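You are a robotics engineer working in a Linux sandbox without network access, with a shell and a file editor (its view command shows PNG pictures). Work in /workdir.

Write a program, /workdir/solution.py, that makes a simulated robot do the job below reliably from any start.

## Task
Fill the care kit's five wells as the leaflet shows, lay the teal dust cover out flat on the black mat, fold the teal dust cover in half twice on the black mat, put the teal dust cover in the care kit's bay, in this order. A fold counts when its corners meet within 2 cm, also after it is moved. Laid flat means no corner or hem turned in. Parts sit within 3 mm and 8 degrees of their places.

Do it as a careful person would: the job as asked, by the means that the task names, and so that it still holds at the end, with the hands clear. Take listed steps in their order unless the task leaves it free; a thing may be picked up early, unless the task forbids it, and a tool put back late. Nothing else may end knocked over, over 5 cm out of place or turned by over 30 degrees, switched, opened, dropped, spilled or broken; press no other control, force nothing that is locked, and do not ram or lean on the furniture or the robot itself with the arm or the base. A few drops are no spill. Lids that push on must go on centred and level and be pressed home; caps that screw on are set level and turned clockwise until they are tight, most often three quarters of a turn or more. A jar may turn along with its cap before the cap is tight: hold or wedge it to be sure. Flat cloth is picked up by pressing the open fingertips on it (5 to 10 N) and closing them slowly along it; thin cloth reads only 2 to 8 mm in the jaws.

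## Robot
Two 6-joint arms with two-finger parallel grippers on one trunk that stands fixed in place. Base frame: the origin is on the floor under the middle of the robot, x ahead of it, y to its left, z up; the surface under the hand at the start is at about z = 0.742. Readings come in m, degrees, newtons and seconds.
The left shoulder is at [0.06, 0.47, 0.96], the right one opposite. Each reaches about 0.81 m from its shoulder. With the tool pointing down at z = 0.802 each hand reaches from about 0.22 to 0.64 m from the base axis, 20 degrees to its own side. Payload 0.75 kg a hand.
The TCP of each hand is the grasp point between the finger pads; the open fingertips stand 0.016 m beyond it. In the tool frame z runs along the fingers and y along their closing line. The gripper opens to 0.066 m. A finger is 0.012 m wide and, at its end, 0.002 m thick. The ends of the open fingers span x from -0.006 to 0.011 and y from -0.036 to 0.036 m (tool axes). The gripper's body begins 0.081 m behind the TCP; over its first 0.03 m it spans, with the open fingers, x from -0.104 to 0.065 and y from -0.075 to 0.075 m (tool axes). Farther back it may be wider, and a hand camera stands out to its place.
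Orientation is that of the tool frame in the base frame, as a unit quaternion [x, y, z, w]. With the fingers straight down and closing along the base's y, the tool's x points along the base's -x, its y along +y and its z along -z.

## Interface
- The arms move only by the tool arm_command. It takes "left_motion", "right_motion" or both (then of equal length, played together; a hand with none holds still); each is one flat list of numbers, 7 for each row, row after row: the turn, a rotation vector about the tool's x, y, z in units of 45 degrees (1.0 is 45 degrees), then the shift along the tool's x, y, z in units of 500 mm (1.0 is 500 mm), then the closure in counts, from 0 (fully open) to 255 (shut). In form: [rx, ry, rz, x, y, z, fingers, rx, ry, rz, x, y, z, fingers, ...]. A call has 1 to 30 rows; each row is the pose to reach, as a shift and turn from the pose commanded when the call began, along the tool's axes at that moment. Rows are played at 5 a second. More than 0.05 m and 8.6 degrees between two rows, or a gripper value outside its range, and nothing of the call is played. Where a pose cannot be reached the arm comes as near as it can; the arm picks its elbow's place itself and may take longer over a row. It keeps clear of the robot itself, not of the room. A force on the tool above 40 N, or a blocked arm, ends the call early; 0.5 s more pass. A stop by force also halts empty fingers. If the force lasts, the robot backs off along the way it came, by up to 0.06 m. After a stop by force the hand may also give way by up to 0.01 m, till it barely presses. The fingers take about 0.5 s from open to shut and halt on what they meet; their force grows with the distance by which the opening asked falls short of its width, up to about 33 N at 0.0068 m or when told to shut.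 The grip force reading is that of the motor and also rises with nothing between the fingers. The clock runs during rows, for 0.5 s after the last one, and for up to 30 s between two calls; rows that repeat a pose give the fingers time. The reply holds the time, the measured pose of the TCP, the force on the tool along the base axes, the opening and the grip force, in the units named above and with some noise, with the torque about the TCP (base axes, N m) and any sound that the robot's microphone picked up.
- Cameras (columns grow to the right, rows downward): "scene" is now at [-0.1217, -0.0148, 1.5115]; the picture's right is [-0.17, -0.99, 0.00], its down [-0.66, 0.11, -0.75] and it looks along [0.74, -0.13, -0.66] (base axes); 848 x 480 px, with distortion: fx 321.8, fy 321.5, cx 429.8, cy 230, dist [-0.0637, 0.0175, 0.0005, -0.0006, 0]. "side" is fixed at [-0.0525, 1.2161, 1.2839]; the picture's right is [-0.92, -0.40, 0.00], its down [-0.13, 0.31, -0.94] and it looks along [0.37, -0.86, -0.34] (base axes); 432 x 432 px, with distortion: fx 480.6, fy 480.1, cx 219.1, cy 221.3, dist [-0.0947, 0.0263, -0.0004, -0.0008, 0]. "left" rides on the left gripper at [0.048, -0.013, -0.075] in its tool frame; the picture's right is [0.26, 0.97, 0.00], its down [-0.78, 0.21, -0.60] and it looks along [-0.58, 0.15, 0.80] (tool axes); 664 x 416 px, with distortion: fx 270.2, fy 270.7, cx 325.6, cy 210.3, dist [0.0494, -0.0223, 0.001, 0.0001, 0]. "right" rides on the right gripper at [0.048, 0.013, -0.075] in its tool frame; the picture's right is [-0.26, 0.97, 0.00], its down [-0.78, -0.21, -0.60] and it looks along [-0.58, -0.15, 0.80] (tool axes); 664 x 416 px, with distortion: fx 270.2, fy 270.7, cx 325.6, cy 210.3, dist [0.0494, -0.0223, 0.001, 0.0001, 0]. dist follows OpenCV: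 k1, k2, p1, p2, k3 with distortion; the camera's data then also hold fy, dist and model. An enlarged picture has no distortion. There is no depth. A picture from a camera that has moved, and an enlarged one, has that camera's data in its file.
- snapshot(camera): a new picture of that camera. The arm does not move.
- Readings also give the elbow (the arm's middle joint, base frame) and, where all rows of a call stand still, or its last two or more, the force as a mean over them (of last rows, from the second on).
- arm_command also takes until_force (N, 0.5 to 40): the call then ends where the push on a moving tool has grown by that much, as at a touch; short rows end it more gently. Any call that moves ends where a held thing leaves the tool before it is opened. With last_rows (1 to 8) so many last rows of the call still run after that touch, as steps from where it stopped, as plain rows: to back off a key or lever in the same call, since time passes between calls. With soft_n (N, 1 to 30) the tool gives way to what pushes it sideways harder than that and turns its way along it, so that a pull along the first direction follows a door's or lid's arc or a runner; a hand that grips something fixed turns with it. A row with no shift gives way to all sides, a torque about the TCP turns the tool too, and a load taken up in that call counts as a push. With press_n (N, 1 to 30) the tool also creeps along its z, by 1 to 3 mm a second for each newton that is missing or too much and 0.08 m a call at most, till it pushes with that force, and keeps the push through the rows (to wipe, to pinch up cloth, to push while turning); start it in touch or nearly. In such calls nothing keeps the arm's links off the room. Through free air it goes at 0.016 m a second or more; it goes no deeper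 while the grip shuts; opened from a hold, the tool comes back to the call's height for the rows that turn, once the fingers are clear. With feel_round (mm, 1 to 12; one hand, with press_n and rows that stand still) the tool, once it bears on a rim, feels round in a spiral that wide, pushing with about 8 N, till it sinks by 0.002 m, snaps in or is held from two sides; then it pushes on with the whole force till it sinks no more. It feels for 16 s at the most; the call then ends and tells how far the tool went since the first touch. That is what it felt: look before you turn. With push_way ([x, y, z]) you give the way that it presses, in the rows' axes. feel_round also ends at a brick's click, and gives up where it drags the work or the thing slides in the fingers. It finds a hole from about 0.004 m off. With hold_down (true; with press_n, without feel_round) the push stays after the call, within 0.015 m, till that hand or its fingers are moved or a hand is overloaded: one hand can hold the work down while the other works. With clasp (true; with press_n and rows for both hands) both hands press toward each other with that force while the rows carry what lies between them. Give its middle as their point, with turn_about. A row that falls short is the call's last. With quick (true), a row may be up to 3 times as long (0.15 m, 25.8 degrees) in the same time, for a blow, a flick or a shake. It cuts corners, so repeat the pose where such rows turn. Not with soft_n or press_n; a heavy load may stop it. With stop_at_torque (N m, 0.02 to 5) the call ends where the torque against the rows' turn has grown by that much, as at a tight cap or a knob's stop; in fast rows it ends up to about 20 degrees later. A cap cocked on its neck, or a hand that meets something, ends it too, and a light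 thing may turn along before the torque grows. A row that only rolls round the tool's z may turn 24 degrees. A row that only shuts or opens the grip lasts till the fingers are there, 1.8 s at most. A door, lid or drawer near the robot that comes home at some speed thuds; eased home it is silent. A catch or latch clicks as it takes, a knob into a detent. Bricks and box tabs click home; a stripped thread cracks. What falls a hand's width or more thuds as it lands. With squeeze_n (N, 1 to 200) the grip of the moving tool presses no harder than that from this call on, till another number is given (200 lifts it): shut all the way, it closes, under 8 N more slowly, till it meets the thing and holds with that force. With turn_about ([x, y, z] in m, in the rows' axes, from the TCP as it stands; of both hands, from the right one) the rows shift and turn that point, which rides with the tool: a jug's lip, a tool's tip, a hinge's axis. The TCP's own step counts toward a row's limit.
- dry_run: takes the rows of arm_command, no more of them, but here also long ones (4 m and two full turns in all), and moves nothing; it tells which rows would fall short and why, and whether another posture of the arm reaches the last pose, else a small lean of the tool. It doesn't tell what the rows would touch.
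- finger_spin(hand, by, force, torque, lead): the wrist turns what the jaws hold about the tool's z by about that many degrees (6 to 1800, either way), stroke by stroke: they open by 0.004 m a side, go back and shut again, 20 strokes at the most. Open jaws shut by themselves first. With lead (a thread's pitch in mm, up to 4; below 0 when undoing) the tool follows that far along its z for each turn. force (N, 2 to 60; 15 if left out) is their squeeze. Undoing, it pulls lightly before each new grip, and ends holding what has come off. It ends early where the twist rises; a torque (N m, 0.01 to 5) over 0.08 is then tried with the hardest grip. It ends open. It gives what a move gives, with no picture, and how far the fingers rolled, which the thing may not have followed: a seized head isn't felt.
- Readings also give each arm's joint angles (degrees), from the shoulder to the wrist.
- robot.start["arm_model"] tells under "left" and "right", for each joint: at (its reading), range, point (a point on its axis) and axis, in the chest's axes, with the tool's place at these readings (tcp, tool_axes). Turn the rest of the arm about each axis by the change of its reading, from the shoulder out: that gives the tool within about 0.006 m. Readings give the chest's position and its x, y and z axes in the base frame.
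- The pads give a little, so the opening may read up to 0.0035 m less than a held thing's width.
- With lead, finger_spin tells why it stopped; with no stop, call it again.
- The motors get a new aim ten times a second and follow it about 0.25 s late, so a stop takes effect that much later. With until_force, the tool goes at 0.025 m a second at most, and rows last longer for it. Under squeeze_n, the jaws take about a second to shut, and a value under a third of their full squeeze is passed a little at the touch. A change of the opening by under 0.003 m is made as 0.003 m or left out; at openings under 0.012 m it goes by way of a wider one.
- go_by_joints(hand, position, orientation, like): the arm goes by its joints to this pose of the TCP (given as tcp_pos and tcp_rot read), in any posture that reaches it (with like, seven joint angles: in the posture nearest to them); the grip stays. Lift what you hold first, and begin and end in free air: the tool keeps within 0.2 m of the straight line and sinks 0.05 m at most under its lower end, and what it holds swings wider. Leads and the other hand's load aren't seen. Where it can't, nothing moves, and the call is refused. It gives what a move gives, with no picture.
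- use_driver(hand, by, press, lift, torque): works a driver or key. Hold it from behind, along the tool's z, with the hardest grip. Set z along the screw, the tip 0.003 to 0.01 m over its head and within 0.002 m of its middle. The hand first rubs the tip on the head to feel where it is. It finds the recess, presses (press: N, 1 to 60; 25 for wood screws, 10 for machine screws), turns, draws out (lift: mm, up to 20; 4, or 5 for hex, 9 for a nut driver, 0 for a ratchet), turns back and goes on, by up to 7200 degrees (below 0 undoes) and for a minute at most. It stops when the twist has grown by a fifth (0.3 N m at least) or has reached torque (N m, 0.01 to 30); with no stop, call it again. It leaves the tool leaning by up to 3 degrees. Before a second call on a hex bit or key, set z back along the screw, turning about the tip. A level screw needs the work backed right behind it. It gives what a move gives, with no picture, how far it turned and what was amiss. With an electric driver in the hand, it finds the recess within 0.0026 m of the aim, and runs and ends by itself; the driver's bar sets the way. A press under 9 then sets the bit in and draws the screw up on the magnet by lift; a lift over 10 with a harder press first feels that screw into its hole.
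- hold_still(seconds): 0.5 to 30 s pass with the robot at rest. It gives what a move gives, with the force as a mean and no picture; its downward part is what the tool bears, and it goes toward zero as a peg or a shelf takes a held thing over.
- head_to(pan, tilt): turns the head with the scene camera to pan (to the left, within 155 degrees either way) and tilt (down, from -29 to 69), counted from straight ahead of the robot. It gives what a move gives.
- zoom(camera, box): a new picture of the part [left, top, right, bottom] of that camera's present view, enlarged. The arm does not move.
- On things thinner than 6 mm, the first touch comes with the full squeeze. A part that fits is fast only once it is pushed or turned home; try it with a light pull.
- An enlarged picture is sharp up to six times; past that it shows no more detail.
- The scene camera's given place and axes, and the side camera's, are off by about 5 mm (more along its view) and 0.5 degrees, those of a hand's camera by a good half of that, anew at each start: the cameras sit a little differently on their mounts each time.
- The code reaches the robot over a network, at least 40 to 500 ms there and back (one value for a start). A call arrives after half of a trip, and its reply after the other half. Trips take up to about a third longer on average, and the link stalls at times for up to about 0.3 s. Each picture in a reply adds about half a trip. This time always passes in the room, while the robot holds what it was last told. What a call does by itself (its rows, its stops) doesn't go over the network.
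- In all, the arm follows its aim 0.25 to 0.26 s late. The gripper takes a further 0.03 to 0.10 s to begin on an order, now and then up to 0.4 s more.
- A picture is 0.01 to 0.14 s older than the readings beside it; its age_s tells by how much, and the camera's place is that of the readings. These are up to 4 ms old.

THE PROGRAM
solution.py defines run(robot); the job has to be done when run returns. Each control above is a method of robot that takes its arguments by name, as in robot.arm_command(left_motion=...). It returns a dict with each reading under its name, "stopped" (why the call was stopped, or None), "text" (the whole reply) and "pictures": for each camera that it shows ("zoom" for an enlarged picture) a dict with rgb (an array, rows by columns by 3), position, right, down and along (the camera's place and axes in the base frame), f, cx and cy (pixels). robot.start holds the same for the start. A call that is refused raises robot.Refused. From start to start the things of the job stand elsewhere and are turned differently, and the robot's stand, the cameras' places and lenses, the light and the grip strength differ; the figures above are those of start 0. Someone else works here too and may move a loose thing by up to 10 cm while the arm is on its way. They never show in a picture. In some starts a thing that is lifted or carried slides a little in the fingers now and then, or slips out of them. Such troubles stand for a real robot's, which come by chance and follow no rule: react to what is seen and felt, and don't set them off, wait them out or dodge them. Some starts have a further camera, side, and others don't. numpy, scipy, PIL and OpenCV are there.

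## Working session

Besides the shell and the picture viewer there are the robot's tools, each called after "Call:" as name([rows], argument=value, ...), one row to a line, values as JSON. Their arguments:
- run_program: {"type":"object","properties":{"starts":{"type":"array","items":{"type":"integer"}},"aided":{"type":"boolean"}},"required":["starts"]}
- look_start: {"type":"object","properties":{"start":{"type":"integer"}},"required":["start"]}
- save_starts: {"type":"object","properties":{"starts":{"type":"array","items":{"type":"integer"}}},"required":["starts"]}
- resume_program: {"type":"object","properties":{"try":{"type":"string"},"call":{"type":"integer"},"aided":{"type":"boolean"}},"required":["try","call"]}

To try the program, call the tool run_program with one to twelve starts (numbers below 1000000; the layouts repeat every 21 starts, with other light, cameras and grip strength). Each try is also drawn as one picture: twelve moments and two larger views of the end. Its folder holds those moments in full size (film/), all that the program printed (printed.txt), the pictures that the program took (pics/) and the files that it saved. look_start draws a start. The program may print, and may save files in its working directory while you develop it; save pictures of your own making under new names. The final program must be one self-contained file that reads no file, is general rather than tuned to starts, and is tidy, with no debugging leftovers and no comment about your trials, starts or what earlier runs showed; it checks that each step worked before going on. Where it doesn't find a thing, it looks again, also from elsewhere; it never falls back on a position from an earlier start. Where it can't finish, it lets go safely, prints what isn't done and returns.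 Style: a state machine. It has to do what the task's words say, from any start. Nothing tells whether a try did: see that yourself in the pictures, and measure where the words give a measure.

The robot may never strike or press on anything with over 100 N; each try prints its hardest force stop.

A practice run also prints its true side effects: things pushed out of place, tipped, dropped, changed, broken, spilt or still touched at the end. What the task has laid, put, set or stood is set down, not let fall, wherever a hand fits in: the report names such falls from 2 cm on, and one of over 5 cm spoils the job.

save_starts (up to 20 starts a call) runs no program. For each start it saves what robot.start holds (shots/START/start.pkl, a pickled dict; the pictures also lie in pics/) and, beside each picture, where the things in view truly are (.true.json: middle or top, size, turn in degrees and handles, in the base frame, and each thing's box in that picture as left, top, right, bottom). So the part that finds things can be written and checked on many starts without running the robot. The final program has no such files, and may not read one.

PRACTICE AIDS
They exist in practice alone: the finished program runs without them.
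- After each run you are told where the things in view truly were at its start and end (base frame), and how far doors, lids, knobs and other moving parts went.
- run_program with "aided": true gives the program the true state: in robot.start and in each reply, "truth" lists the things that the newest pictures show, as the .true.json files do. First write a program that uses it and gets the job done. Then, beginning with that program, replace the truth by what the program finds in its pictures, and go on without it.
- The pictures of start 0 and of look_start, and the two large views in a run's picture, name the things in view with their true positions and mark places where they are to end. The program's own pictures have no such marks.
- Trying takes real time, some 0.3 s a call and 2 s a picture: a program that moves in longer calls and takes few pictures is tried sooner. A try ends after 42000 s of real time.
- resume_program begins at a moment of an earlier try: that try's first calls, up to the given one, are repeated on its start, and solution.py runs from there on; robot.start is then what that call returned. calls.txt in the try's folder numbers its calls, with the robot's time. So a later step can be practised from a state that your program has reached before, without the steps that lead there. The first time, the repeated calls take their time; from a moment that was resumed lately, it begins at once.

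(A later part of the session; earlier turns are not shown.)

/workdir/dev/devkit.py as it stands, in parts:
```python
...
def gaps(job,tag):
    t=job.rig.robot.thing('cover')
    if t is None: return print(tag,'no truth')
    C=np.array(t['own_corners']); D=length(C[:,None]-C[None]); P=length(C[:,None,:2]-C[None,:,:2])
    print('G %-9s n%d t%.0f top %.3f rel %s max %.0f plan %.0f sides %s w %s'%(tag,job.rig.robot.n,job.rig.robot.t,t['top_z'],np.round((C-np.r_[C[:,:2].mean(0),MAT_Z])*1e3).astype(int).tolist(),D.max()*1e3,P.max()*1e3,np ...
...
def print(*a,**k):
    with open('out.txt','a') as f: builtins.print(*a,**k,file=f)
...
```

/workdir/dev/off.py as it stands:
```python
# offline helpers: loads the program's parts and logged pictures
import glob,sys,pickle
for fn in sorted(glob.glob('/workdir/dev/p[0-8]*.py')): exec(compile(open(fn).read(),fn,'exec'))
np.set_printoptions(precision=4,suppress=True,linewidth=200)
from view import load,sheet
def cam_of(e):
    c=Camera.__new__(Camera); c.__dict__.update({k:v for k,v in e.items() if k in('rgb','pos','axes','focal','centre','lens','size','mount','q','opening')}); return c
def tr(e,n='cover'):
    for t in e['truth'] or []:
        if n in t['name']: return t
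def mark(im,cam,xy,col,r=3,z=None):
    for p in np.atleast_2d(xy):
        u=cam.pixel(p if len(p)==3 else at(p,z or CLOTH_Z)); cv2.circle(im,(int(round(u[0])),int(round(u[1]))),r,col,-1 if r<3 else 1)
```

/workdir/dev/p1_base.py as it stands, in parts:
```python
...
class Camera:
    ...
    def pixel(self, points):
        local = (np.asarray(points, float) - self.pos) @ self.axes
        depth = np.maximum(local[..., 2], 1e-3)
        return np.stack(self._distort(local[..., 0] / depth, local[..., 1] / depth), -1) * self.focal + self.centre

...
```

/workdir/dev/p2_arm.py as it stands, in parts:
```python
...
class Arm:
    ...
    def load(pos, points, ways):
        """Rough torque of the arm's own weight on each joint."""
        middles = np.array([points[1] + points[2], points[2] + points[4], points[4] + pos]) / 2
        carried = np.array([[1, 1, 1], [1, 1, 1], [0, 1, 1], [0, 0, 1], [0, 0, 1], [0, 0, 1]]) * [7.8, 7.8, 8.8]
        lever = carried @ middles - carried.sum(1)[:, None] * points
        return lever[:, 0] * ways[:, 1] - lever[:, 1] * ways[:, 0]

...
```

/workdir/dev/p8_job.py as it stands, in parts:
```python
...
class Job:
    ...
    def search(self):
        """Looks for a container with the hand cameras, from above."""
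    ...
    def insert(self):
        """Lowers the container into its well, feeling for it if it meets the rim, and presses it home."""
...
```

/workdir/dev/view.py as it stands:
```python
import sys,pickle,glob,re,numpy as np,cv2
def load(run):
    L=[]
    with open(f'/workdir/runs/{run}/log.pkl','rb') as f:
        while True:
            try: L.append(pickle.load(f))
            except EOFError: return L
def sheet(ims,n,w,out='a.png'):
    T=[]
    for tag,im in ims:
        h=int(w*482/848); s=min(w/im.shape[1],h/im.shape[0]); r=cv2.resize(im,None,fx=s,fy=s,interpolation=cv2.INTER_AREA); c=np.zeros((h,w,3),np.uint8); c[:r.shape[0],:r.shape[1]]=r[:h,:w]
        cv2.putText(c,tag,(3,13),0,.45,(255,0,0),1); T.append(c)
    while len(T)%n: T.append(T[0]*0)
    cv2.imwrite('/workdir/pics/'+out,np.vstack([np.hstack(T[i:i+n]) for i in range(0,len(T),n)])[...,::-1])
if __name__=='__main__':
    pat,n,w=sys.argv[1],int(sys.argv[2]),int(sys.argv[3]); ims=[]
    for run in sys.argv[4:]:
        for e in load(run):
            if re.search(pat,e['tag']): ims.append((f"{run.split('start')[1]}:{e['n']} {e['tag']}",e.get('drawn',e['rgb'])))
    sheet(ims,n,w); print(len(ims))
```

Call:
run_program(starts=[0,2,3,4,7,8,9,10,14,15,16,19], aided=true)

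```text
start 0: the program ran to its end; ended at 181 s after 65 calls; force stops 0; side effects: kit cover is still touched; picture: runs/084_start0/film.png
truly, at the start (base frame, m): small grease tub middle [0.309, 0.429, 0.764], turned 64.0 degrees; oil dropper bottle middle [0.455, 0.404, 0.789], turned -153.0 degrees; spare tap tube middle [0.472, 0.466, 0.784], turned -106.0 degrees; push grease gun middle [0.605, 0.455, 0.789], turned 47.0 degrees; fuse vial middle [0.557, 0.459, 0.768], turned -100.0 degrees; teal dust cover middle [0.506, 0.051, 0.767], its own corners [[0.529, 0.1, 0.743], [0.612, 0.043, 0.744], [0.464, 0.088, 0.779], [0.361, 0.024, 0.743]], 18% lying open; black mat top [0.48, 0.12, 0.742], turned -90.0 degrees; care kit's bay top [0.515, -0.275, 0.744], turned -90.0 degrees; care kit case middle [0.482, -0.275, 0.757], turned -90.0 degrees
truly, at the end (base frame, m): small grease tub middle [0.312, 0.632, 0.764], turned 67.0 degrees; oil dropper bottle middle [0.454, 0.619, 0.789], turned -151.0 degrees; spare tap tube middle [0.438, 0.68, 0.75], turned -160.0 degrees; push grease gun middle [0.61, 0.659, 0.754], turned -5.0 degrees; fuse vial middle [0.561, 0.469, 0.768], turned -124.0 degrees; teal dust cover middle [0.475, -0.077, 0.788], its own corners [[0.432, -0.154, 0.751], [0.499, -0.277, 0.939], [0.446, -0.017, 0.75], [0.464, 0.115, 0.743]], 35% lying open; black mat top [0.48, 0.12, 0.742], turned -90.0 degrees; care kit's bay top [0.515, -0.275, 0.744], turned -90.0 degrees; care kit case middle [0.482, -0.275, 0.757], turned -90.0 degrees

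start 2: the program ran to its end; ended at 195 s after 73 calls; force stops 0; side effects: none; picture: runs/084_start2/film.png
truly, at the start (base frame, m): small grease tub middle [0.314, 0.096, 0.764], turned -86.0 degrees; oil dropper bottle middle [0.376, 0.255, 0.789], turned -178.0 degrees; spare tap tube middle [0.378, 0.164, 0.784], turned -102.0 degrees; push grease gun middle [0.469, 0.33, 0.789], turned 18.0 degrees; fuse vial middle [0.549, 0.128, 0.768], turned 152.0 degrees; teal dust cover middle [0.489, -0.123, 0.767], its own corners [[0.524, -0.077, 0.743], [0.592, -0.155, 0.743], [0.504, -0.099, 0.806], [0.324, -0.089, 0.743]], 21% lying open; black mat top [0.48, -0.18, 0.742], turned -90.0 degrees; care kit's bay top [0.515, -0.575, 0.744], turned -90.0 degrees; care kit case middle [0.482, -0.575, 0.757], turned -90.0 degrees; care kit leaflet middle [0.801, -0.129, 0.873], turned -92.0 degrees
truly, at the end (base frame, m): small grease tub middle [0.322, 0.332, 0.764], turned -88.0 degrees; oil dropper bottle middle [0.384, 0.341, 0.789], turned 154.0 degrees; spare tap tube middle [0.385, 0.311, 0.784], turned -112.0 degrees; push grease gun middle [0.469, 0.33, 0.789], turned 18.0 degrees; fuse vial middle [0.557, 0.189, 0.748], turned 169.0 degrees; teal dust cover middle [0.458, -0.18, 0.743], its own corners [[0.313, -0.399, 0.743], [0.591, -0.383, 0.757], [0.617, 0.03, 0.749], [0.304, 0.035, 0.751]], 97% lying open; black mat top [0.48, -0.18, 0.742], turned -90.0 degrees; care kit's bay top [0.515, -0.575, 0.744], turned -90.0 degrees; care kit case middle [0.482, -0.575, 0.757], turned -90.0 degrees

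start 3: the program ran to its end; ended at 174 s after 76 calls; force stops 0; side effects: none; picture: runs/084_start3/film.png
truly, at the start (base frame, m): small grease tub middle [0.44, 0.466, 0.764], turned 74.0 degrees; oil dropper bottle middle [0.327, 0.223, 0.789], turned 61.0 degrees; spare tap tube middle [0.359, 0.294, 0.784], turned -77.0 degrees; push grease gun middle [0.532, 0.251, 0.789], turned 36.0 degrees; fuse vial middle [0.407, 0.275, 0.768], turned -98.0 degrees; teal dust cover middle [0.46, -0.152, 0.767], its own corners [[0.502, -0.112, 0.743], [0.579, -0.156, 0.743], [0.43, -0.1, 0.767], [0.304, -0.143, 0.743]], 20% lying open; black mat top [0.48, -0.08, 0.742], turned -90.0 degrees; care kit's bay top [0.515, -0.475, 0.744], turned -90.0 degrees
truly, at the end (base frame, m): small grease tub middle [0.44, 0.466, 0.764], turned 74.0 degrees; oil dropper bottle middle [0.327, 0.411, 0.789], turned 48.0 degrees; spare tap tube middle [0.361, 0.448, 0.751], turned -3.0 degrees; push grease gun middle [0.529, 0.453, 0.754], turned 3.0 degrees; fuse vial middle [0.407, 0.275, 0.768], turned -98.0 degrees; teal dust cover middle [0.517, -0.051, 0.75], its own corners [[0.508, 0.178, 0.743], [0.631, 0.129, 0.753], [0.619, -0.268, 0.774], [0.34, -0.21, 0.754]], 71% lying open; black mat top [0.48, -0.08, 0.742], turned -90.0 degrees; care kit's bay top [0.515, -0.475, 0.744], turned -90.0 degrees; care kit case middle [0.482, -0.475, 0.757], turned -90.0 degrees

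start 4: the program ran to its end; ended at 198 s after 65 calls; force stops 0; side effects: none; picture: runs/084_start4/film.png
truly, at the start (base frame, m): small grease tub middle [0.618, 0.352, 0.764], turned -72.0 degrees; oil dropper bottle middle [0.356, 0.219, 0.789], turned 28.0 degrees; spare tap tube middle [0.398, 0.281, 0.784], turned -112.0 degrees; push grease gun middle [0.501, 0.252, 0.789], turned -107.0 degrees; fuse vial middle [0.628, 0.201, 0.768], turned 5.0 degrees; teal dust cover middle [0.516, -0.122, 0.766], its own corners [[0.553, -0.078, 0.743], [0.619, -0.152, 0.745], [0.474, -0.091, 0.777], [0.375, -0.097, 0.743]], 18% lying open; black mat top [0.48, -0.08, 0.742], turned -90.0 degrees; care kit's bay top [0.515, -0.475, 0.744], turned -90.0 degrees
truly, at the end (base frame, m): small grease tub middle [0.613, 0.443, 0.765], turned 142.0 degrees; oil dropper bottle middle [0.355, 0.418, 0.789], turned 22.0 degrees; spare tap tube middle [0.394, 0.449, 0.751], turned 177.0 degrees; push grease gun middle [0.5, 0.46, 0.754], turned -179.0 degrees; fuse vial middle [0.625, 0.242, 0.748], turned 11.0 degrees; teal dust cover middle [0.459, -0.066, 0.745], its own corners [[0.305, 0.141, 0.744], [0.6, 0.147, 0.764], [0.616, -0.273, 0.749], [0.32, -0.275, 0.743]], 93% lying open; black mat top [0.48, -0.08, 0.742], turned -90.0 degrees; care kit's bay top [0.515, -0.475, 0.744], turned -90.0 degrees; care kit case middle [0.482, -0.475, 0.757], turned -90.0 degrees

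start 7: the program ran to its end; ended at 170 s after 65 calls; force stops 1, the hardest at 54 N; side effects: none; picture: runs/084_start7/film.png
truly, at the start (base frame, m): small grease tub middle [0.591, 0.244, 0.764], turned 158.0 degrees; oil dropper bottle middle [0.414, 0.217, 0.789], turned 64.0 degrees; spare tap tube middle [0.351, 0.285, 0.784], turned -68.0 degrees; push grease gun middle [0.313, 0.41, 0.789], turned -29.0 degrees; fuse vial middle [0.497, 0.24, 0.768], turned -158.0 degrees; teal dust cover middle [0.519, -0.112, 0.766], its own corners [[0.556, -0.065, 0.743], [0.642, -0.102, 0.743], [0.504, -0.048, 0.783], [0.359, -0.099, 0.743]], 20% lying open; black mat top [0.48, -0.08, 0.742], turned -90.0 degrees; care kit's bay top [0.515, -0.475, 0.744], turned -90.0 degrees
truly, at the end (base frame, m): small grease tub middle [0.584, 0.434, 0.764], turned 180.0 degrees; oil dropper bottle middle [0.411, 0.222, 0.789], turned 63.0 degrees; spare tap tube middle [0.347, 0.45, 0.751], turned 0.0 degrees; push grease gun middle [0.313, 0.41, 0.789], turned -30.0 degrees; fuse vial middle [0.496, 0.283, 0.748], turned -173.0 degrees; teal dust cover middle [0.457, -0.073, 0.743], its own corners [[0.618, 0.137, 0.749], [0.311, 0.149, 0.753], [0.302, -0.287, 0.743], [0.607, -0.292, 0.744]], 98% lying open; black mat top [0.48, -0.08, 0.742], turned -90.0 degrees; care kit's bay top [0.515, -0.475, 0.744], turned -90.0 degrees; care kit case middle [0.482, -0.475, 0.757], turned -90.0 degrees

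start 8: the program ran to its end; ended at 175 s after 65 calls; force stops 0; side effects: kit cover is still touched; picture: runs/084_start8/film.png
truly, at the start (base frame, m): small grease tub middle [0.52, 0.424, 0.764], turned 115.0 degrees; oil dropper bottle middle [0.527, 0.607, 0.789], turned 139.0 degrees; spare tap tube middle [0.408, 0.506, 0.784], turned -101.0 degrees; push grease gun middle [0.63, 0.427, 0.789], turned -6.0 degrees; fuse vial middle [0.553, 0.512, 0.768], turned 47.0 degrees; teal dust cover middle [0.485, 0.129, 0.768], its own corners [[0.519, 0.183, 0.743], [0.6, 0.113, 0.743], [0.461, 0.187, 0.775], [0.324, 0.165, 0.743]], 23% lying open; black mat top [0.48, 0.12, 0.742], turned -90.0 degrees; care kit's bay top [0.515, -0.275, 0.744], turned -90.0 degrees; care kit case middle [0.482, -0.275, 0.757], turned -90.0 degrees
truly, at the end (base frame, m): small grease tub middle [0.517, 0.634, 0.764], turned 133.0 degrees; oil dropper bottle middle [0.536, 0.705, 0.757], turned 163.0 degrees; spare tap tube middle [0.422, 0.649, 0.751], turned -2.0 degrees; push grease gun middle [0.625, 0.614, 0.789], turned 32.0 degrees; fuse vial middle [0.552, 0.525, 0.768], turned 18.0 degrees; teal dust cover middle [0.53, 0.106, 0.75], its own corners [[0.556, -0.074, 0.757], [0.334, -0.027, 0.802], [0.552, 0.062, 0.745], [0.585, 0.339, 0.753]], 46% lying open; black mat top [0.48, 0.12, 0.742], turned -90.0 degrees; care kit's bay top [0.515, -0.275, 0.744], turned -90.0 degrees; care kit case middle [0.482, -0.275, 0.757], turned -90.0 degrees

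start 9: the program ran to its end; ended at 183 s after 70 calls; force stops 1, the hardest at 40 N; side effects: none; picture: runs/084_start9/film.png
truly, at the start (base frame, m): small grease tub middle [0.562, 0.521, 0.764], turned -133.0 degrees; oil dropper bottle middle [0.638, 0.433, 0.789], turned -114.0 degrees; spare tap tube middle [0.364, 0.471, 0.784], turned -114.0 degrees; push grease gun middle [0.297, 0.509, 0.789], turned -42.0 degrees; fuse vial middle [0.58, 0.452, 0.768], turned -174.0 degrees; teal dust cover middle [0.523, 0.168, 0.766], its own corners [[0.565, 0.214, 0.743], [0.634, 0.138, 0.743], [0.53, 0.21, 0.81], [0.359, 0.206, 0.743]], 21% lying open; black mat top [0.48, 0.12, 0.742], turned -90.0 degrees; care kit's bay top [0.515, -0.275, 0.744], turned -90.0 degrees; care kit case middle [0.482, -0.275, 0.757], turned -90.0 degrees
truly, at the end (base frame, m): small grease tub middle [0.567, 0.637, 0.764], turned -158.0 degrees; oil dropper bottle middle [0.644, 0.62, 0.789], turned -101.0 degrees; spare tap tube middle [0.364, 0.471, 0.784], turned -115.0 degrees; push grease gun middle [0.37, 0.469, 0.877], turned -50.0 degrees; fuse vial middle [0.584, 0.485, 0.748], turned 174.0 degrees; teal dust cover middle [0.468, 0.117, 0.743], its own corners [[0.317, -0.103, 0.743], [0.623, -0.09, 0.748], [0.622, 0.333, 0.744], [0.312, 0.335, 0.744]], 99% lying open; black mat top [0.48, 0.12, 0.742], turned -90.0 degrees; care kit's bay top [0.515, -0.275, 0.744], turned -90.0 degrees

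start 10: the program ran to its end; ended at 188 s after 69 calls; force stops 0; side effects: none; picture: runs/084_start10/film.png
truly, at the start (base frame, m): small grease tub middle [0.395, 0.421, 0.764], turned -59.0 degrees; oil dropper bottle middle [0.548, 0.208, 0.789], turned -84.0 degrees; spare tap tube middle [0.321, 0.266, 0.784], turned -54.0 degrees; push grease gun middle [0.402, 0.249, 0.789], turned 126.0 degrees; fuse vial middle [0.3, 0.203, 0.768], turned -14.0 degrees; teal dust cover middle [0.534, -0.094, 0.767], its own corners [[0.539, -0.053, 0.748], [0.649, -0.088, 0.743], [0.49, -0.056, 0.779], [0.368, -0.116, 0.743]], 20% lying open; black mat top [0.48, -0.08, 0.742], turned -90.0 degrees; care kit's bay top [0.515, -0.475, 0.744], turned -90.0 degrees; care kit case middle [0.482, -0.475, 0.757], turned -90.0 degrees
truly, at the end (base frame, m): small grease tub middle [0.39, 0.452, 0.764], turned -47.0 degrees; oil dropper bottle middle [0.554, 0.407, 0.789], turned -86.0 degrees; spare tap tube middle [0.334, 0.449, 0.751], turned -11.0 degrees; push grease gun middle [0.406, 0.412, 0.789], turned 131.0 degrees; fuse vial middle [0.301, 0.203, 0.768], turned -16.0 degrees; teal dust cover middle [0.492, -0.055, 0.743], its own corners [[0.361, 0.173, 0.743], [0.666, 0.136, 0.743], [0.635, -0.276, 0.744], [0.321, -0.262, 0.75]], 96% lying open; black mat top [0.48, -0.08, 0.742], turned -90.0 degrees; care kit's bay top [0.515, -0.475, 0.744], turned -90.0 degrees; care kit leaflet middle [0.803, 0.103, 0.873], turned -87.0 degrees; care kit case middle [0.482, -0.475, 0.757], turned -90.0 degrees

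start 14: the program ran to its end; ended at 190 s after 72 calls; force stops 0; side effects: none; picture: runs/084_start14/film.png
truly, at the start (base frame, m): small grease tub middle [0.394, 0.257, 0.764], turned 177.0 degrees; oil dropper bottle middle [0.665, 0.22, 0.789], turned -61.0 degrees; spare tap tube middle [0.486, 0.221, 0.784], turned -85.0 degrees; push grease gun middle [0.539, 0.243, 0.789], turned 66.0 degrees; fuse vial middle [0.558, 0.312, 0.768], turned 82.0 degrees; teal dust cover middle [0.496, -0.122, 0.766], its own corners [[0.515, -0.067, 0.743], [0.603, -0.107, 0.743], [0.464, -0.082, 0.784], [0.334, -0.15, 0.743]], 21% lying open; black mat top [0.48, -0.08, 0.742], turned -90.0 degrees; care kit's bay top [0.515, -0.475, 0.744], turned -90.0 degrees; care kit case middle [0.482, -0.475, 0.757], turned -90.0 degrees
truly, at the end (base frame, m): small grease tub middle [0.397, 0.436, 0.764], turned 156.0 degrees; oil dropper bottle middle [0.683, 0.467, 0.757], turned -29.0 degrees; spare tap tube middle [0.496, 0.449, 0.751], turned 177.0 degrees; push grease gun middle [0.554, 0.454, 0.754], turned -2.0 degrees; fuse vial middle [0.569, 0.359, 0.748], turned -7.0 degrees; teal dust cover middle [0.46, -0.071, 0.744], its own corners [[0.31, 0.151, 0.745], [0.6, 0.128, 0.764], [0.618, -0.284, 0.754], [0.313, -0.282, 0.751]], 96% lying open; black mat top [0.48, -0.08, 0.742], turned -90.0 degrees; care kit's bay top [0.515, -0.475, 0.744], turned -90.0 degrees; care kit case middle [0.482, -0.475, 0.757], turned -90.0 degrees; care kit leaflet middle [0.845, 0.021, 0.873], turned -89.0 degrees

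start 15: the program ran to its end; ended at 190 s after 70 calls; force stops 0; side effects: none; picture: runs/084_start15/film.png
truly, at the start (base frame, m): small grease tub middle [0.478, 0.512, 0.764], turned -47.0 degrees; oil dropper bottle middle [0.58, 0.491, 0.789], turned 86.0 degrees; spare tap tube middle [0.395, 0.416, 0.784], turned -75.0 degrees; push grease gun middle [0.324, 0.458, 0.789], turned -50.0 degrees; fuse vial middle [0.472, 0.428, 0.768], turned 49.0 degrees; teal dust cover middle [0.471, 0.042, 0.766], its own corners [[0.495, 0.092, 0.743], [0.583, 0.058, 0.743], [0.425, 0.012, 0.779], [0.32, -0.015, 0.743]], 20% lying open; black mat top [0.48, 0.12, 0.742], turned -90.0 degrees; care kit's bay top [0.515, -0.275, 0.744], turned -90.0 degrees; care kit case middle [0.482, -0.275, 0.757], turned -90.0 degrees
truly, at the end (base frame, m): small grease tub middle [0.471, 0.635, 0.764], turned -21.0 degrees; oil dropper bottle middle [0.57, 0.619, 0.789], turned 99.0 degrees; spare tap tube middle [0.375, 0.654, 0.751], turned 7.0 degrees; push grease gun middle [0.305, 0.652, 0.754], turned 12.0 degrees; fuse vial middle [0.468, 0.442, 0.768], turned 84.0 degrees; teal dust cover middle [0.515, 0.133, 0.746], its own corners [[0.402, 0.243, 0.745], [0.544, 0.382, 0.747], [0.335, 0.005, 0.746], [0.563, -0.11, 0.747]], 59% lying open; black mat top [0.48, 0.12, 0.742], turned -90.0 degrees; care kit's bay top [0.515, -0.275, 0.744], turned -90.0 degrees; care kit case middle [0.482, -0.275, 0.757], turned -90.0 degrees; care kit leaflet middle [0.833, 0.217, 0.873], turned -88.0 degrees

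start 16: the program ran to its end; ended at 192 s after 78 calls; force stops 0; side effects: kit gun on the floor; kit cover is still touched; picture: runs/084_start16/film.png
truly, at the start (base frame, m): small grease tub middle [0.4, 0.208, 0.764], turned 76.0 degrees; oil dropper bottle middle [0.547, 0.224, 0.789], turned -18.0 degrees; spare tap tube middle [0.307, 0.225, 0.784], turned -81.0 degrees; push grease gun middle [0.285, 0.3, 0.789], turned 111.0 degrees; fuse vial middle [0.569, 0.323, 0.768], turned -88.0 degrees; teal dust cover middle [0.501, -0.098, 0.766], its own corners [[0.502, -0.043, 0.743], [0.598, -0.072, 0.749], [0.442, -0.102, 0.78], [0.358, -0.174, 0.743]], 20% lying open; black mat top [0.48, -0.08, 0.742], turned -90.0 degrees; care kit's bay top [0.515, -0.475, 0.744], turned -90.0 degrees
truly, at the end (base frame, m): small grease tub middle [0.395, 0.432, 0.764], turned 94.0 degrees; oil dropper bottle middle [0.548, 0.411, 0.789], turned -10.0 degrees; spare tap tube middle [0.457, 0.424, 0.751], turned -12.0 degrees; push grease gun middle [0.215, 0.211, 0.014], turned 164.0 degrees; fuse vial middle [0.571, 0.361, 0.748], turned -3.0 degrees; teal dust cover middle [0.516, -0.101, 0.757], its own corners [[0.521, -0.137, 0.745], [0.574, 0.144, 0.789], [0.612, -0.274, 0.76], [0.339, -0.259, 0.799]], 42% lying open; black mat top [0.48, -0.08, 0.742], turned -90.0 degrees; care kit's bay top [0.515, -0.475, 0.744], turned -90.0 degrees; care kit leaflet middle [0.801, 0.081, 0.873], turned -87.0 degrees; care kit case middle [0.482, -0.475, 0.757], turned -90.0 degrees

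start 19: the program ran to its end; ended at 216 s after 113 calls; force stops 0; side effects: none; picture: runs/084_start19/film.png
truly, at the start (base frame, m): small grease tub middle [0.446, 0.438, 0.764], turned 120.0 degrees; oil dropper bottle middle [0.554, 0.47, 0.789], turned -43.0 degrees; spare tap tube middle [0.388, 0.504, 0.784], turned -91.0 degrees; push grease gun middle [0.296, 0.484, 0.789], turned -16.0 degrees; fuse vial middle [0.341, 0.549, 0.768], turned 14.0 degrees; teal dust cover middle [0.533, 0.155, 0.767], its own corners [[0.57, 0.204, 0.743], [0.64, 0.137, 0.744], [0.549, 0.209, 0.81], [0.371, 0.154, 0.743]], 20% lying open; black mat top [0.48, 0.12, 0.742], turned -90.0 degrees; care kit's bay top [0.515, -0.275, 0.744], turned -90.0 degrees; care kit case middle [0.482, -0.275, 0.757], turned -90.0 degrees
truly, at the end (base frame, m): small grease tub middle [0.449, 0.633, 0.764], turned 144.0 degrees; oil dropper bottle middle [0.553, 0.624, 0.789], turned -38.0 degrees; spare tap tube middle [0.383, 0.653, 0.751], turned 2.0 degrees; push grease gun middle [0.285, 0.647, 0.754], turned 13.0 degrees; fuse vial middle [0.339, 0.552, 0.768], turned 20.0 degrees; teal dust cover middle [0.468, 0.118, 0.743], its own corners [[0.623, -0.095, 0.757], [0.313, -0.098, 0.754], [0.314, 0.333, 0.746], [0.613, 0.322, 0.764]], 99% lying open; black mat top [0.48, 0.12, 0.742], turned -90.0 degrees; care kit's bay top [0.515, -0.275, 0.744], turned -90.0 degrees; care kit case middle [0.482, -0.275, 0.757], turned -90.0 degrees; care kit leaflet middle [0.847, 0.185, 0.873], turned -101.0 degrees
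```

```bash
cd /workdir/runs; for s in 0 2 3 4 7 8 9 10 14 15 16 19; do echo "=== $s"; grep -E "LAID|SEE insp|flat\?|hems|SLIP|TROUBLE|missed|STATE (pick|smooth)|Error" 084_start$s/out.txt | python3 -c "
import sys,re,ast,numpy as np
for l in sys.stdin:
    l=l.rstrip()
    if l.startswith('SEE'):
        m=re.search(r'(\[\[.*?\]\])',l)
        if m:
            C=np.array(ast.literal_eval(m.group(1))); print('  ',l.split()[1],l.split()[2],l.split()[4],'z',np.round((C[:,2]-.742)*1e3).astype(int),'far',(C[:,0]>.5).astype(int),'sides',np.round(np.linalg.norm(C-np.roll(C,-1,0),axis=1)*1e3).astype(int))
    else: print(re.sub(r'np.float64','',l)[:130])
"; done; cd ../dev; python3 view.py 'inspect' 8 250 $(for s in 0 2 3 4 7 8 9 10 14 15 16 19; do echo 084_start$s; done)
```

```text
=== 0
   inspect 15 0.18 z [ 1  2 37  1] far [1 1 0 0] sides [101 159 126 184]
hems []
== STATE pick_up 15 t 41
LAID roll 0 [([-0.0, 5.0, -2.0], 1.5), ([1.0, -7.0, -9.0], 2.3)]
   inspect 41 0.55 z [ 1  1 12 -1] far [0 1 0 1] sides [301 356 292 413]
hems [(0.53), (0.99), (1.66), (2.15)]
LAID roll 0 [([-0.0, 7.0, -6.0], 1.9), ([-6.0, 14.0, -3.0], 1.9)]
   inspect 57 0.57 z [16  6  1 14] far [1 0 1 1] sides [254 314 272 404]
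hems [(2.36), (2.39), (2.4)]
== STATE pick_up 57 t 155
=== 2
   inspect 14 0.21 z [ 1  1 64  1] far [1 1 1 0] sides [103 122 191 200]
hems []
== STATE pick_up 14 t 34
LAID roll 90 [([-13.0, 3.0, 6.0], 2.2), ([-12.0, 3.0, 5.0], 1.0)]
   inspect 43 0.54 z [1 2 1 4] far [0 1 0 1] sides [288 391 276 410]
hems [(0.79), (1.27)]
LAID roll 90 [([-4.0, 7.0, 13.0], 2.0), ([10.0, 9.0, 15.0], 2.0)]
   inspect 65 0.97 z [ 1 18 16 10] far [0 1 1 0] sides [282 412 310 435]
flat? 1.013 [ 0.023 -0.015  0.013 -0.009] [ 0.007 -0.001  0.007  0.001] [0.173 0.218]
flat? 1.013 [ 0.023 -0.015  0.013 -0.009] [ 0.007 -0.001  0.007  0.001] [0.173 0.218]
   inspect_smooth 73 0.97 z [ 1 15  7  9] far [0 1 1 0] sides [279 414 313 434]
=== 3
   inspect 14 0.20 z [ 1  1 25  1] far [1 1 0 0] sides [ 89 161 135 200]
hems []
== STATE pick_up 14 t 32
LAID roll 90 [([-7.0, -4.0, 4.0], 1.6), ([19.0, -8.0, 10.0], 1.6)]
   inspect 42 0.66 z [ 1 38  1  9] far [1 1 0 1] sides [ 74 413 309 407]
hems [(1.06), (1.3), (1.7), (2.52)]
LAID roll 90 [([-5.0, 18.0, 37.0], 2.3), ([-7.0, 4.0, 6.0], 1.6)]
   inspect 58 0.71 z [ 1 36 16 12] far [1 1 1 0] sides [139 410 307 424]
hems [(0.71), (1.25)]
a pinch missed the dust cover
   inspect 76 0.71 z [ 1 11 32 12] far [1 1 1 0] sides [133 398 286 423]
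hems [(1.99), (2.26)]
=== 4
   inspect 15 0.18 z [ 1  3 35  1] far [1 1 0 0] sides [ 99 161 105 179]
hems []
== STATE pick_up 15 t 44
LAID roll 0 [([-1.0, 15.0, -0.0], 1.9), ([-9.0, -14.0, 4.0], 1.1)]
   inspect 42 0.94 z [ 7  1  4 20] far [1 0 0 1] sides [305 435 307 410]
hems [(0.31), (1.56)]
LAID roll 0 [([-1.0, 13.0, 8.0], 1.4), ([0.0, 1.0, 2.0], 1.4)]
   inspect 57 0.93 z [ 4 18  7  6] far [0 1 1 0] sides [271 416 314 433]
hems [(0.44), (1.4)]
a pinch missed the dust cover
=== 7
   inspect 17 0.20 z [ 1  1 41  1] far [1 1 1 0] sides [ 94 153 159 200]
hems []
== STATE pick_up 17 t 34
LAID roll 0 [([-0.0, 4.0, -2.0], 1.4), ([-1.0, 16.0, 5.0], 1.8)]
   inspect 41 0.56 z [ 5 -1  1 11] far [0 1 0 1] sides [304 414 288 422]
hems [(0.42), (2.23)]
LAID roll 0 [([-1.0, 9.0, 3.0], 1.0), ([-1.0, 11.0, 8.0], 1.4)]
   inspect 57 0.98 z [12 12  1 12] far [1 0 0 1] sides [305 436 305 428]
flat? 1.027 [ 0.019 -0.016  0.018 -0.007] [ 0.006 -0.004 -0.006  0.002] [0.179 0.228]
flat? 1.027 [ 0.019 -0.016  0.018 -0.007] [ 0.006 -0.004 -0.006  0.002] [0.179 0.228]
   inspect_smooth 65 0.98 z [ 7 11  1  2] far [1 0 0 1] sides [307 436 305 429]
=== 8
   inspect 14 0.23 z [ 1  1 33  1] far [1 1 0 0] sides [107 161 142 196]
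hems []
== STATE pick_up 14 t 38
LAID roll 90 [([-18.0, 0.0, 2.0], 2.2), ([-10.0, 2.0, 8.0], 0.9)]
   inspect 43 0.56 z [1 1 1 5] far [0 1 0 1] sides [288 387 303 420]
hems [(1.01), (1.35)]
LAID roll 90 [([-20.0, 1.0, 7.0], 1.9), ([-10.0, -1.0, 3.0], 1.2)]
   inspect 60 0.48 z [15 12  4 11] far [1 0 1 1] sides [256 252 281 417]
hems [(1.79), (1.81), (1.91)]
== STATE pick_up 60 t 160
=== 9
   inspect 18 0.21 z [ 1  1 68  1] far [1 1 1 0] sides [103 143 184 206]
hems []
== STATE pick_up 18 t 43
LAID roll 0 [([-5.0, 0.0, -12.0], 1.8), ([-2.0, 13.0, 2.0], 1.1)]
   inspect 45 0.57 z [ 1 10  3 -1] far [0 1 0 1] sides [311 418 287 420]
hems [(0.66), (1.91)]
LAID roll 0 [([0.0, 10.0, 5.0], 1.8), ([4.0, -7.0, 26.0], 1.8)]
   inspect 62 0.99 z [ 1 10 12  2] far [0 1 1 0] sides [305 420 309 438]
flat? 1.032 [ 0.022 -0.006  0.008 -0.004] [ 0.003 -0.003  0.006  0.002] [0.168 0.223]
flat? 1.032 [ 0.022 -0.006  0.008 -0.004] [ 0.003 -0.003  0.006  0.002] [0.168 0.223]
   inspect_smooth 70 0.99 z [1 6 2 2] far [0 1 1 0] sides [306 423 310 438]
=== 10
   inspect 14 0.20 z [ 6  1 37  1] far [1 1 0 0] sides [116 166 141 182]
hems []
== STATE pick_up 14 t 36
LAID roll 90 [([-6.0, 0.0, 1.0], 1.7), ([12.0, 8.0, 15.0], 1.4)]
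   inspect 53 0.55 z [ 1 10  1  3] far [0 1 0 1] sides [250 408 294 417]
hems [(0.63), (0.91), (1.56)]
LAID roll 90 [([32.0, 10.0, 0.0], 10.9), ([-6.0, 5.0, 6.0], 2.0)]
=== 14
   inspect 15 0.21 z [ 1  1 42  1] far [1 1 0 0] sides [ 97 147 152 199]
hems []
== STATE pick_up 15 t 40
LAID roll 0 [([1.0, 14.0, 4.0], 2.4), ([-13.0, -3.0, -9.0], 1.5)]
   inspect 41 0.54 z [ 1  0  1 38] far [0 1 0 1] sides [274 425 256 388]
hems [(1.03), (1.74), (1.79)]
LAID roll 0 [([1.0, 17.0, 2.0], 2.2), ([-28.0, -11.0, 10.0], 2.0)]
   inspect 59 0.88 z [29  1  1 33] far [1 0 0 1] sides [264 438 272 404]
hems [(0.23), (1.31), (1.48)]
LAID roll 0 [([-0.0, -1.0, 2.0], 1.1), ([-0.0, 7.0, 14.0], 0.7)]
=== 15
   inspect 15 0.20 z [ 1  1 37  1] far [0 1 0 0] sides [ 94 168 114 205]
hems []
== STATE pick_up 15 t 42
SLIP the load slipped out of the fingers
   inspect 27 0.22 z [1 1 6 1] far [0 1 0 0] sides [ 95 221  84 231]
hems []
== STATE pick_up 27 t 76
LAID roll 90 [([-15.0, 5.0, -1.0], 2.6), ([-2.0, -1.0, -0.0], 2.6)]
   inspect 56 0.55 z [ 3 -1  7  6] far [0 1 0 1] sides [205 400 252 396]
hems [(0.72), (0.82), (1.2), (1.53), (1.62), (1.66), (2.29)]
LAID roll 90 [([-38.0, 39.0, -2.0], 2.6), ([-16.0, 9.0, 27.0], 2.6)]
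=== 16
   inspect 15 0.20 z [ 1  7 38  1] far [1 1 0 0] sides [100 162 117 195]
hems []
== STATE pick_up 15 t 38
LAID roll 0 [([-1.0, 14.0, -2.0], 1.1), ([3.0, 21.0, -2.0], 1.9)]
   inspect 42 0.57 z [ 1  9  1 16] far [0 1 0 1] sides [260 421 312 411]
hems [(0.73), (0.91), (1.37)]
a pinch missed the dust cover
   inspect 52 0.55 z [ 2  0  1 28] far [0 1 0 1] sides [256 418 298 413]
hems [(0.59), (1.38)]
LAID roll 0 [([0.0, 29.0, 11.0], 1.6), ([1.0, 10.0, 2.0], 0.8)]
   inspect 73 0.46 z [ 3  4 13  1] far [1 1 1 0] sides [290 425 312 243]
hems [(0.96), (1.25), (1.37), (1.74)]
=== 19
   inspect 56 0.20 z [ 1  2 68  1] far [1 1 1 0] sides [ 97 133 198 205]
hems []
== STATE pick_up 56 t 80
LAID roll 90 [([-11.0, 6.0, 12.0], 1.5), ([-14.0, 0.0, 6.0], 0.7)]
   inspect 82 0.54 z [1 1 1 1] far [0 1 0 1] sides [284 389 315 418]
hems [(1.13), (1.18), (1.7), (2.19)]
LAID roll 90 [([-9.0, 4.0, 8.0], 0.7), ([-20.0, -2.0, 3.0], 2.2)]
   inspect 100 0.93 z [1 1 6 1] far [0 1 1 0] sides [273 410 314 435]
hems [(0.27), (1.25), (1.38)]
LAID roll 90 [([-1.0, 0.0, 3.0], 0.7), ([-10.0, 1.0, 5.0], 0.7)]
40
```

View /workdir/pics/a.png

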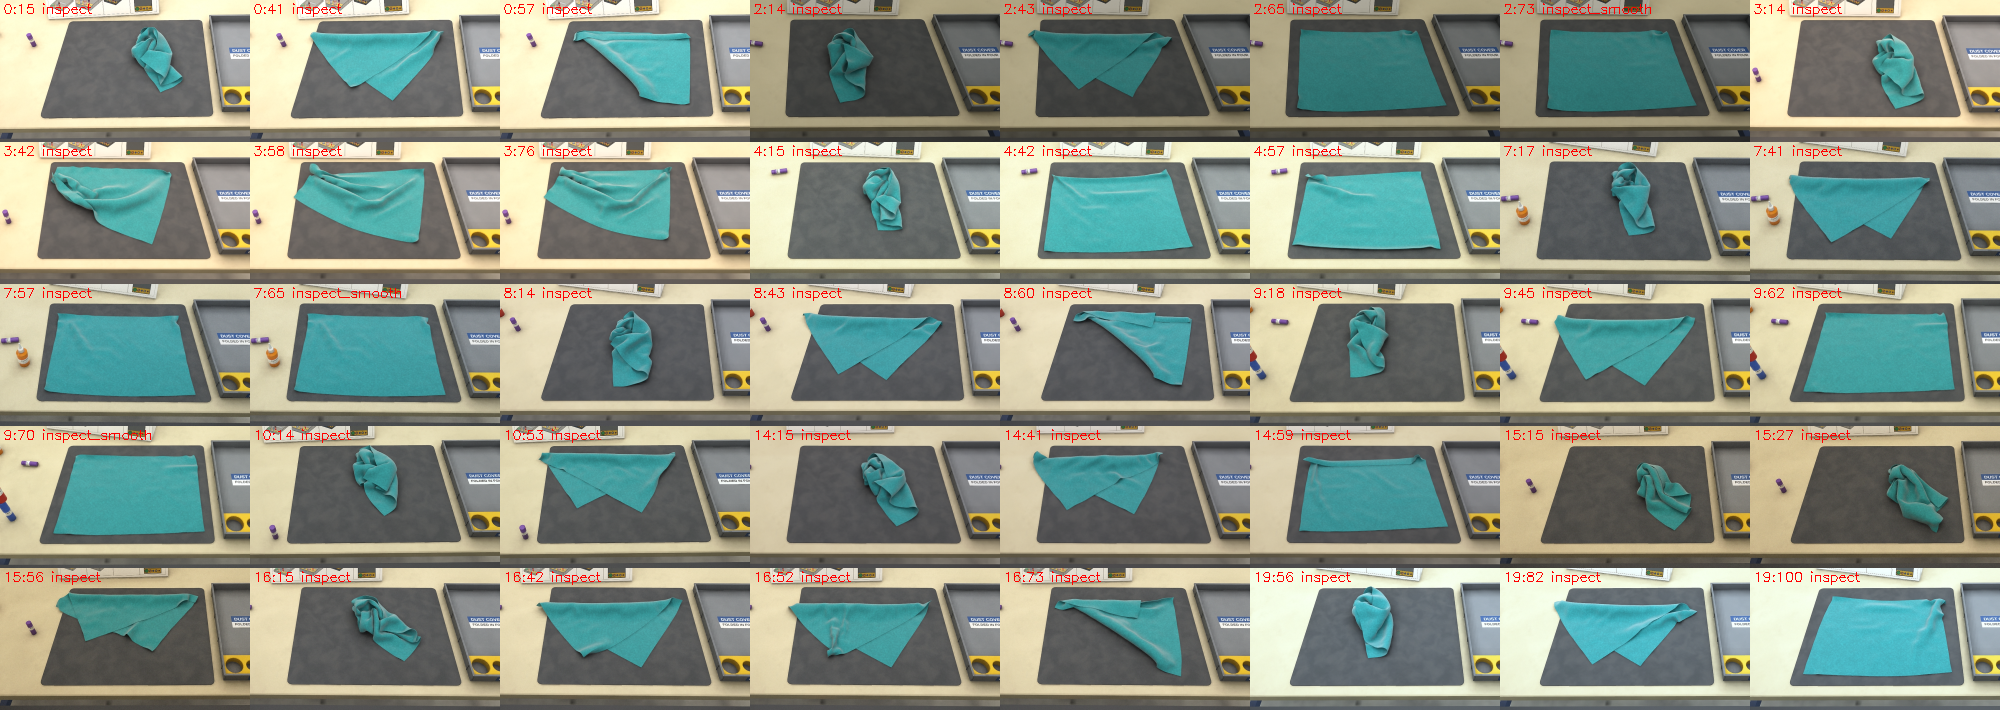

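```bash
cd /workdir/runs; for s in 0 8 16 7 9 2; do echo "=== $s"; grep -E "SEE insp|PINCH|HUNG|lift off" 084_start$s/out.txt | sed -E 's/tip \[[^]]*\]//; s/F \[[^]]*\]//; s/bank.*//; s/sides.*//' | cut -c1-170 | sed -n '6,13p'; done; cd ../dev; cat > /tmp/v.py <<'EOF'
import sys; sys.path.insert(0,'/workdir/dev')
from off import *
ims=[]
for s in (0,8,16,7):
    L=load(f'084_start{s}')
    E=[e for e in L if e['tag']=='inspect'][1:2]+[e for e in L if e['tag']=='hung'][1:2]+[e for e in L if e['tag']=='inspect'][2:3]
    for e in E:
        im=e['rgb'].copy(); cam=cam_of(e); t=tr(e)
        if t:
            for k,c in enumerate(t['own_corners']):
                u=cam.pixel(np.array(c)); cv2.putText(im,str(k),(int(u[0]),int(u[1])),0,.7,(255,0,0),2)
        ims.append((f"{s}:{e['n']}",im))
sheet(ims,3,640)
EOF
python3 /tmp/v.py
```

```text
=== 0
HUNG open 0.23 top 1.029 [[0.165, 0.071, 0.835], [0.201, -0.077, 1.0], [0.175, 0.212, 0.805], [0.208, 0.407, 1.01]] 
SEE inspect 41 open 0.55 top 0.773 [[0.333, 0.076, 0.743], [0.591, -0.079, 0.743], [0.376, 0.204, 0.754], [0.603, 0.388, 0.741]] 
  PINCH left cost 2.66 [0.6041 0.3734] w 0.055 az -134 tilt 0 [0 0] 0
  PINCH right cost 1.52 [0.3501 0.0781] w 0.064 az 18 tilt 20 [0 0] 0
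  lift off [-0.5  0.2 -1.8] n46 t129.9 l    w 0.0019 
  lift off [-1.3  1.2 -0.3] n46 t129.9 r    w 0.0019 
HUNG open 0.14 top 1.050 [[0.203, -0.086, 1.008], [0.185, -0.045, 0.739], [0.174, 0.065, 0.994], [0.207, 0.33, 1.006]] 
SEE inspect 57 open 0.57 top 0.773 [[0.573, -0.08, 0.758], [0.32, -0.063, 0.748], [0.611, 0.055, 0.743], [0.57, 0.324, 0.756]] 
=== 8
HUNG open 0.19 top 1.023 [[0.202, 0.082, 0.757], [0.204, -0.1, 1.01], [0.192, 0.239, 0.772], [0.204, 0.417, 1.002]] 
SEE inspect 43 open 0.56 top 0.774 [[0.346, 0.099, 0.743], [0.57, -0.082, 0.743], [0.367, 0.247, 0.743], [0.615, 0.421, 0.747]] 
  PINCH left cost 1.76 [0.6116 0.4029] w 0.061 az -105 tilt 0 [0 0] 0
  PINCH right cost 2.56 [0.3682 0.0974] w 0.056 az 29 tilt 28 [0 0] 0
  lift off [ 0.7 -0.1  0.8] n49 t135.0 l    w 0.0019 
  lift off [-0.6 -0.8 -0.9] n49 t135.0 r    w 0.0015 
HUNG open 0.13 top 1.041 [[0.204, -0.089, 1.011], [0.208, -0.052, 0.729], [0.189, 0.067, 0.951], [0.204, 0.352, 1.004]] 
SEE inspect 60 open 0.48 top 0.774 [[0.577, -0.078, 0.757], [0.324, -0.037, 0.754], [0.556, 0.06, 0.746], [0.585, 0.339, 0.753]] 
=== 16
HUNG open 0.24 top 1.019 [[0.217, 0.03, 0.881], [0.203, 0.211, 1.008], [0.183, -0.129, 0.751], [0.206, -0.309, 1.006]] 
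SEE inspect 42 open 0.57 top 0.775 [[0.378, 0.045, 0.743], [0.577, 0.212, 0.751], [0.336, -0.133, 0.743], [0.599, -0.301, 0.758]] 
  PINCH left cost 0.31 [0.3878 0.0447] w 0.056 az -7 tilt 0 [0 0] 0
  PINCH right cost 1.32 [ 0.6005 -0.2955] w 0.064 az 101 tilt 0 [0 0] 0
  lift off [ 0.4 -1.   0.3] n47 t123.0 l    w 0.0022 
  lift off [-0.2  0.3 -0.5] n47 t123.0 r    w 0.0 
SEE inspect 52 open 0.55 top 0.774 [[0.37, 0.058, 0.744], [0.577, 0.208, 0.742], [0.336, -0.133, 0.743], [0.587, -0.292, 0.77]] 
  PINCH left cost 1.05 [0.5678 0.1795] w 0.064 az -92 tilt 10 [0 0] 0
=== 7
HUNG open 0.23 top 1.029 [[0.173, 0.05, 0.768], [0.203, 0.203, 1.009], [0.194, -0.134, 0.77], [0.206, -0.304, 1.015]] 
SEE inspect 41 open 0.56 top 0.775 [[0.332, 0.043, 0.747], [0.592, 0.2, 0.741], [0.348, -0.134, 0.743], [0.588, -0.292, 0.753]] 
  PINCH left cost 0.32 [0.3524 0.0274] w 0.064 az -11 tilt 0 [0 0] 0
  PINCH right cost 1.44 [ 0.5857 -0.2879] w 0.053 az 106 tilt 0 [0 0] 0
  lift off [-0.1 -0.   0.2] n46 t123.7 l    w 0.002 
  lift off [ 0.   1.  -0.3] n46 t123.7 r    w 0.0014 
HUNG open 0.10 top 1.029 [[0.203, 0.143, 1.014], [0.221, 0.141, 0.733], [0.216, -0.283, 0.727], [0.206, -0.297, 1.017]] 
SEE inspect 57 open 0.98 top 0.756 [[0.616, 0.136, 0.754], [0.311, 0.149, 0.754], [0.302, -0.287, 0.743], [0.607, -0.292, 0.754]] 
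=== 9
HUNG open 0.21 top 1.023 [[0.174, 0.072, 0.762], [0.203, -0.099, 1.014], [0.2, 0.255, 0.772], [0.203, 0.395, 0.988]] 
SEE inspect 45 open 0.57 top 0.775 [[0.33, 0.071, 0.743], [0.595, -0.092, 0.752], [0.35, 0.247, 0.745], [0.593, 0.399, 0.741]] 
  PINCH left cost 0.13 [0.3612 0.2402] w 0.064 az -8 tilt 0 [0 0] 0
  PINCH right cost 8.25 [ 0.5831 -0.0806] w 0.056 az 68 tilt 28 [0 1] 1
  lift off [ 0.4 -0.6 -0.9] n50 t133.3 l    w 0.0018 
  lift off [-2.   1.6 -2.8] n50 t133.3 r    w 0.0018 
HUNG open 0.08 top 1.038 [[0.19, -0.097, 0.738], [0.206, -0.075, 1.038], [0.205, 0.344, 1.015], [0.211, 0.332, 0.736]] 
SEE inspect 62 open 0.99 top 0.756 [[0.317, -0.103, 0.743], [0.621, -0.087, 0.752], [0.621, 0.333, 0.754], [0.312, 0.335, 0.744]] 
=== 2
HUNG open 0.21 top 1.019 [[0.194, -0.22, 0.759], [0.205, -0.399, 1.007], [0.21, -0.059, 0.768], [0.209, 0.117, 1.009]] 
SEE inspect 43 open 0.54 top 0.774 [[0.342, -0.217, 0.743], [0.569, -0.394, 0.744], [0.37, -0.058, 0.743], [0.59, 0.109, 0.746]] 
  PINCH left cost 1.15 [ 0.3823 -0.0538] w 0.064 az -18 tilt 20 [0 0] 0
  PINCH right cost 1.48 [ 0.5691 -0.3721] w 0.062 az 100 tilt 0 [0 0] 0
  lift off [-0.9  0.3 -3.6] n49 t137.8 l    w 0.002 
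  lift off [-1.9  0.4 -5.5] n49 t137.8 r    w 0.002 
HUNG open 0.09 top 1.028 [[0.174, -0.397, 0.733], [0.204, -0.38, 1.028], [0.206, 0.037, 1.018], [0.191, 0.025, 0.708]] 
SEE inspect 65 open 0.97 top 0.762 [[0.313, -0.399, 0.743], [0.594, -0.381, 0.76], [0.614, 0.031, 0.758], [0.304, 0.036, 0.752]] 
```

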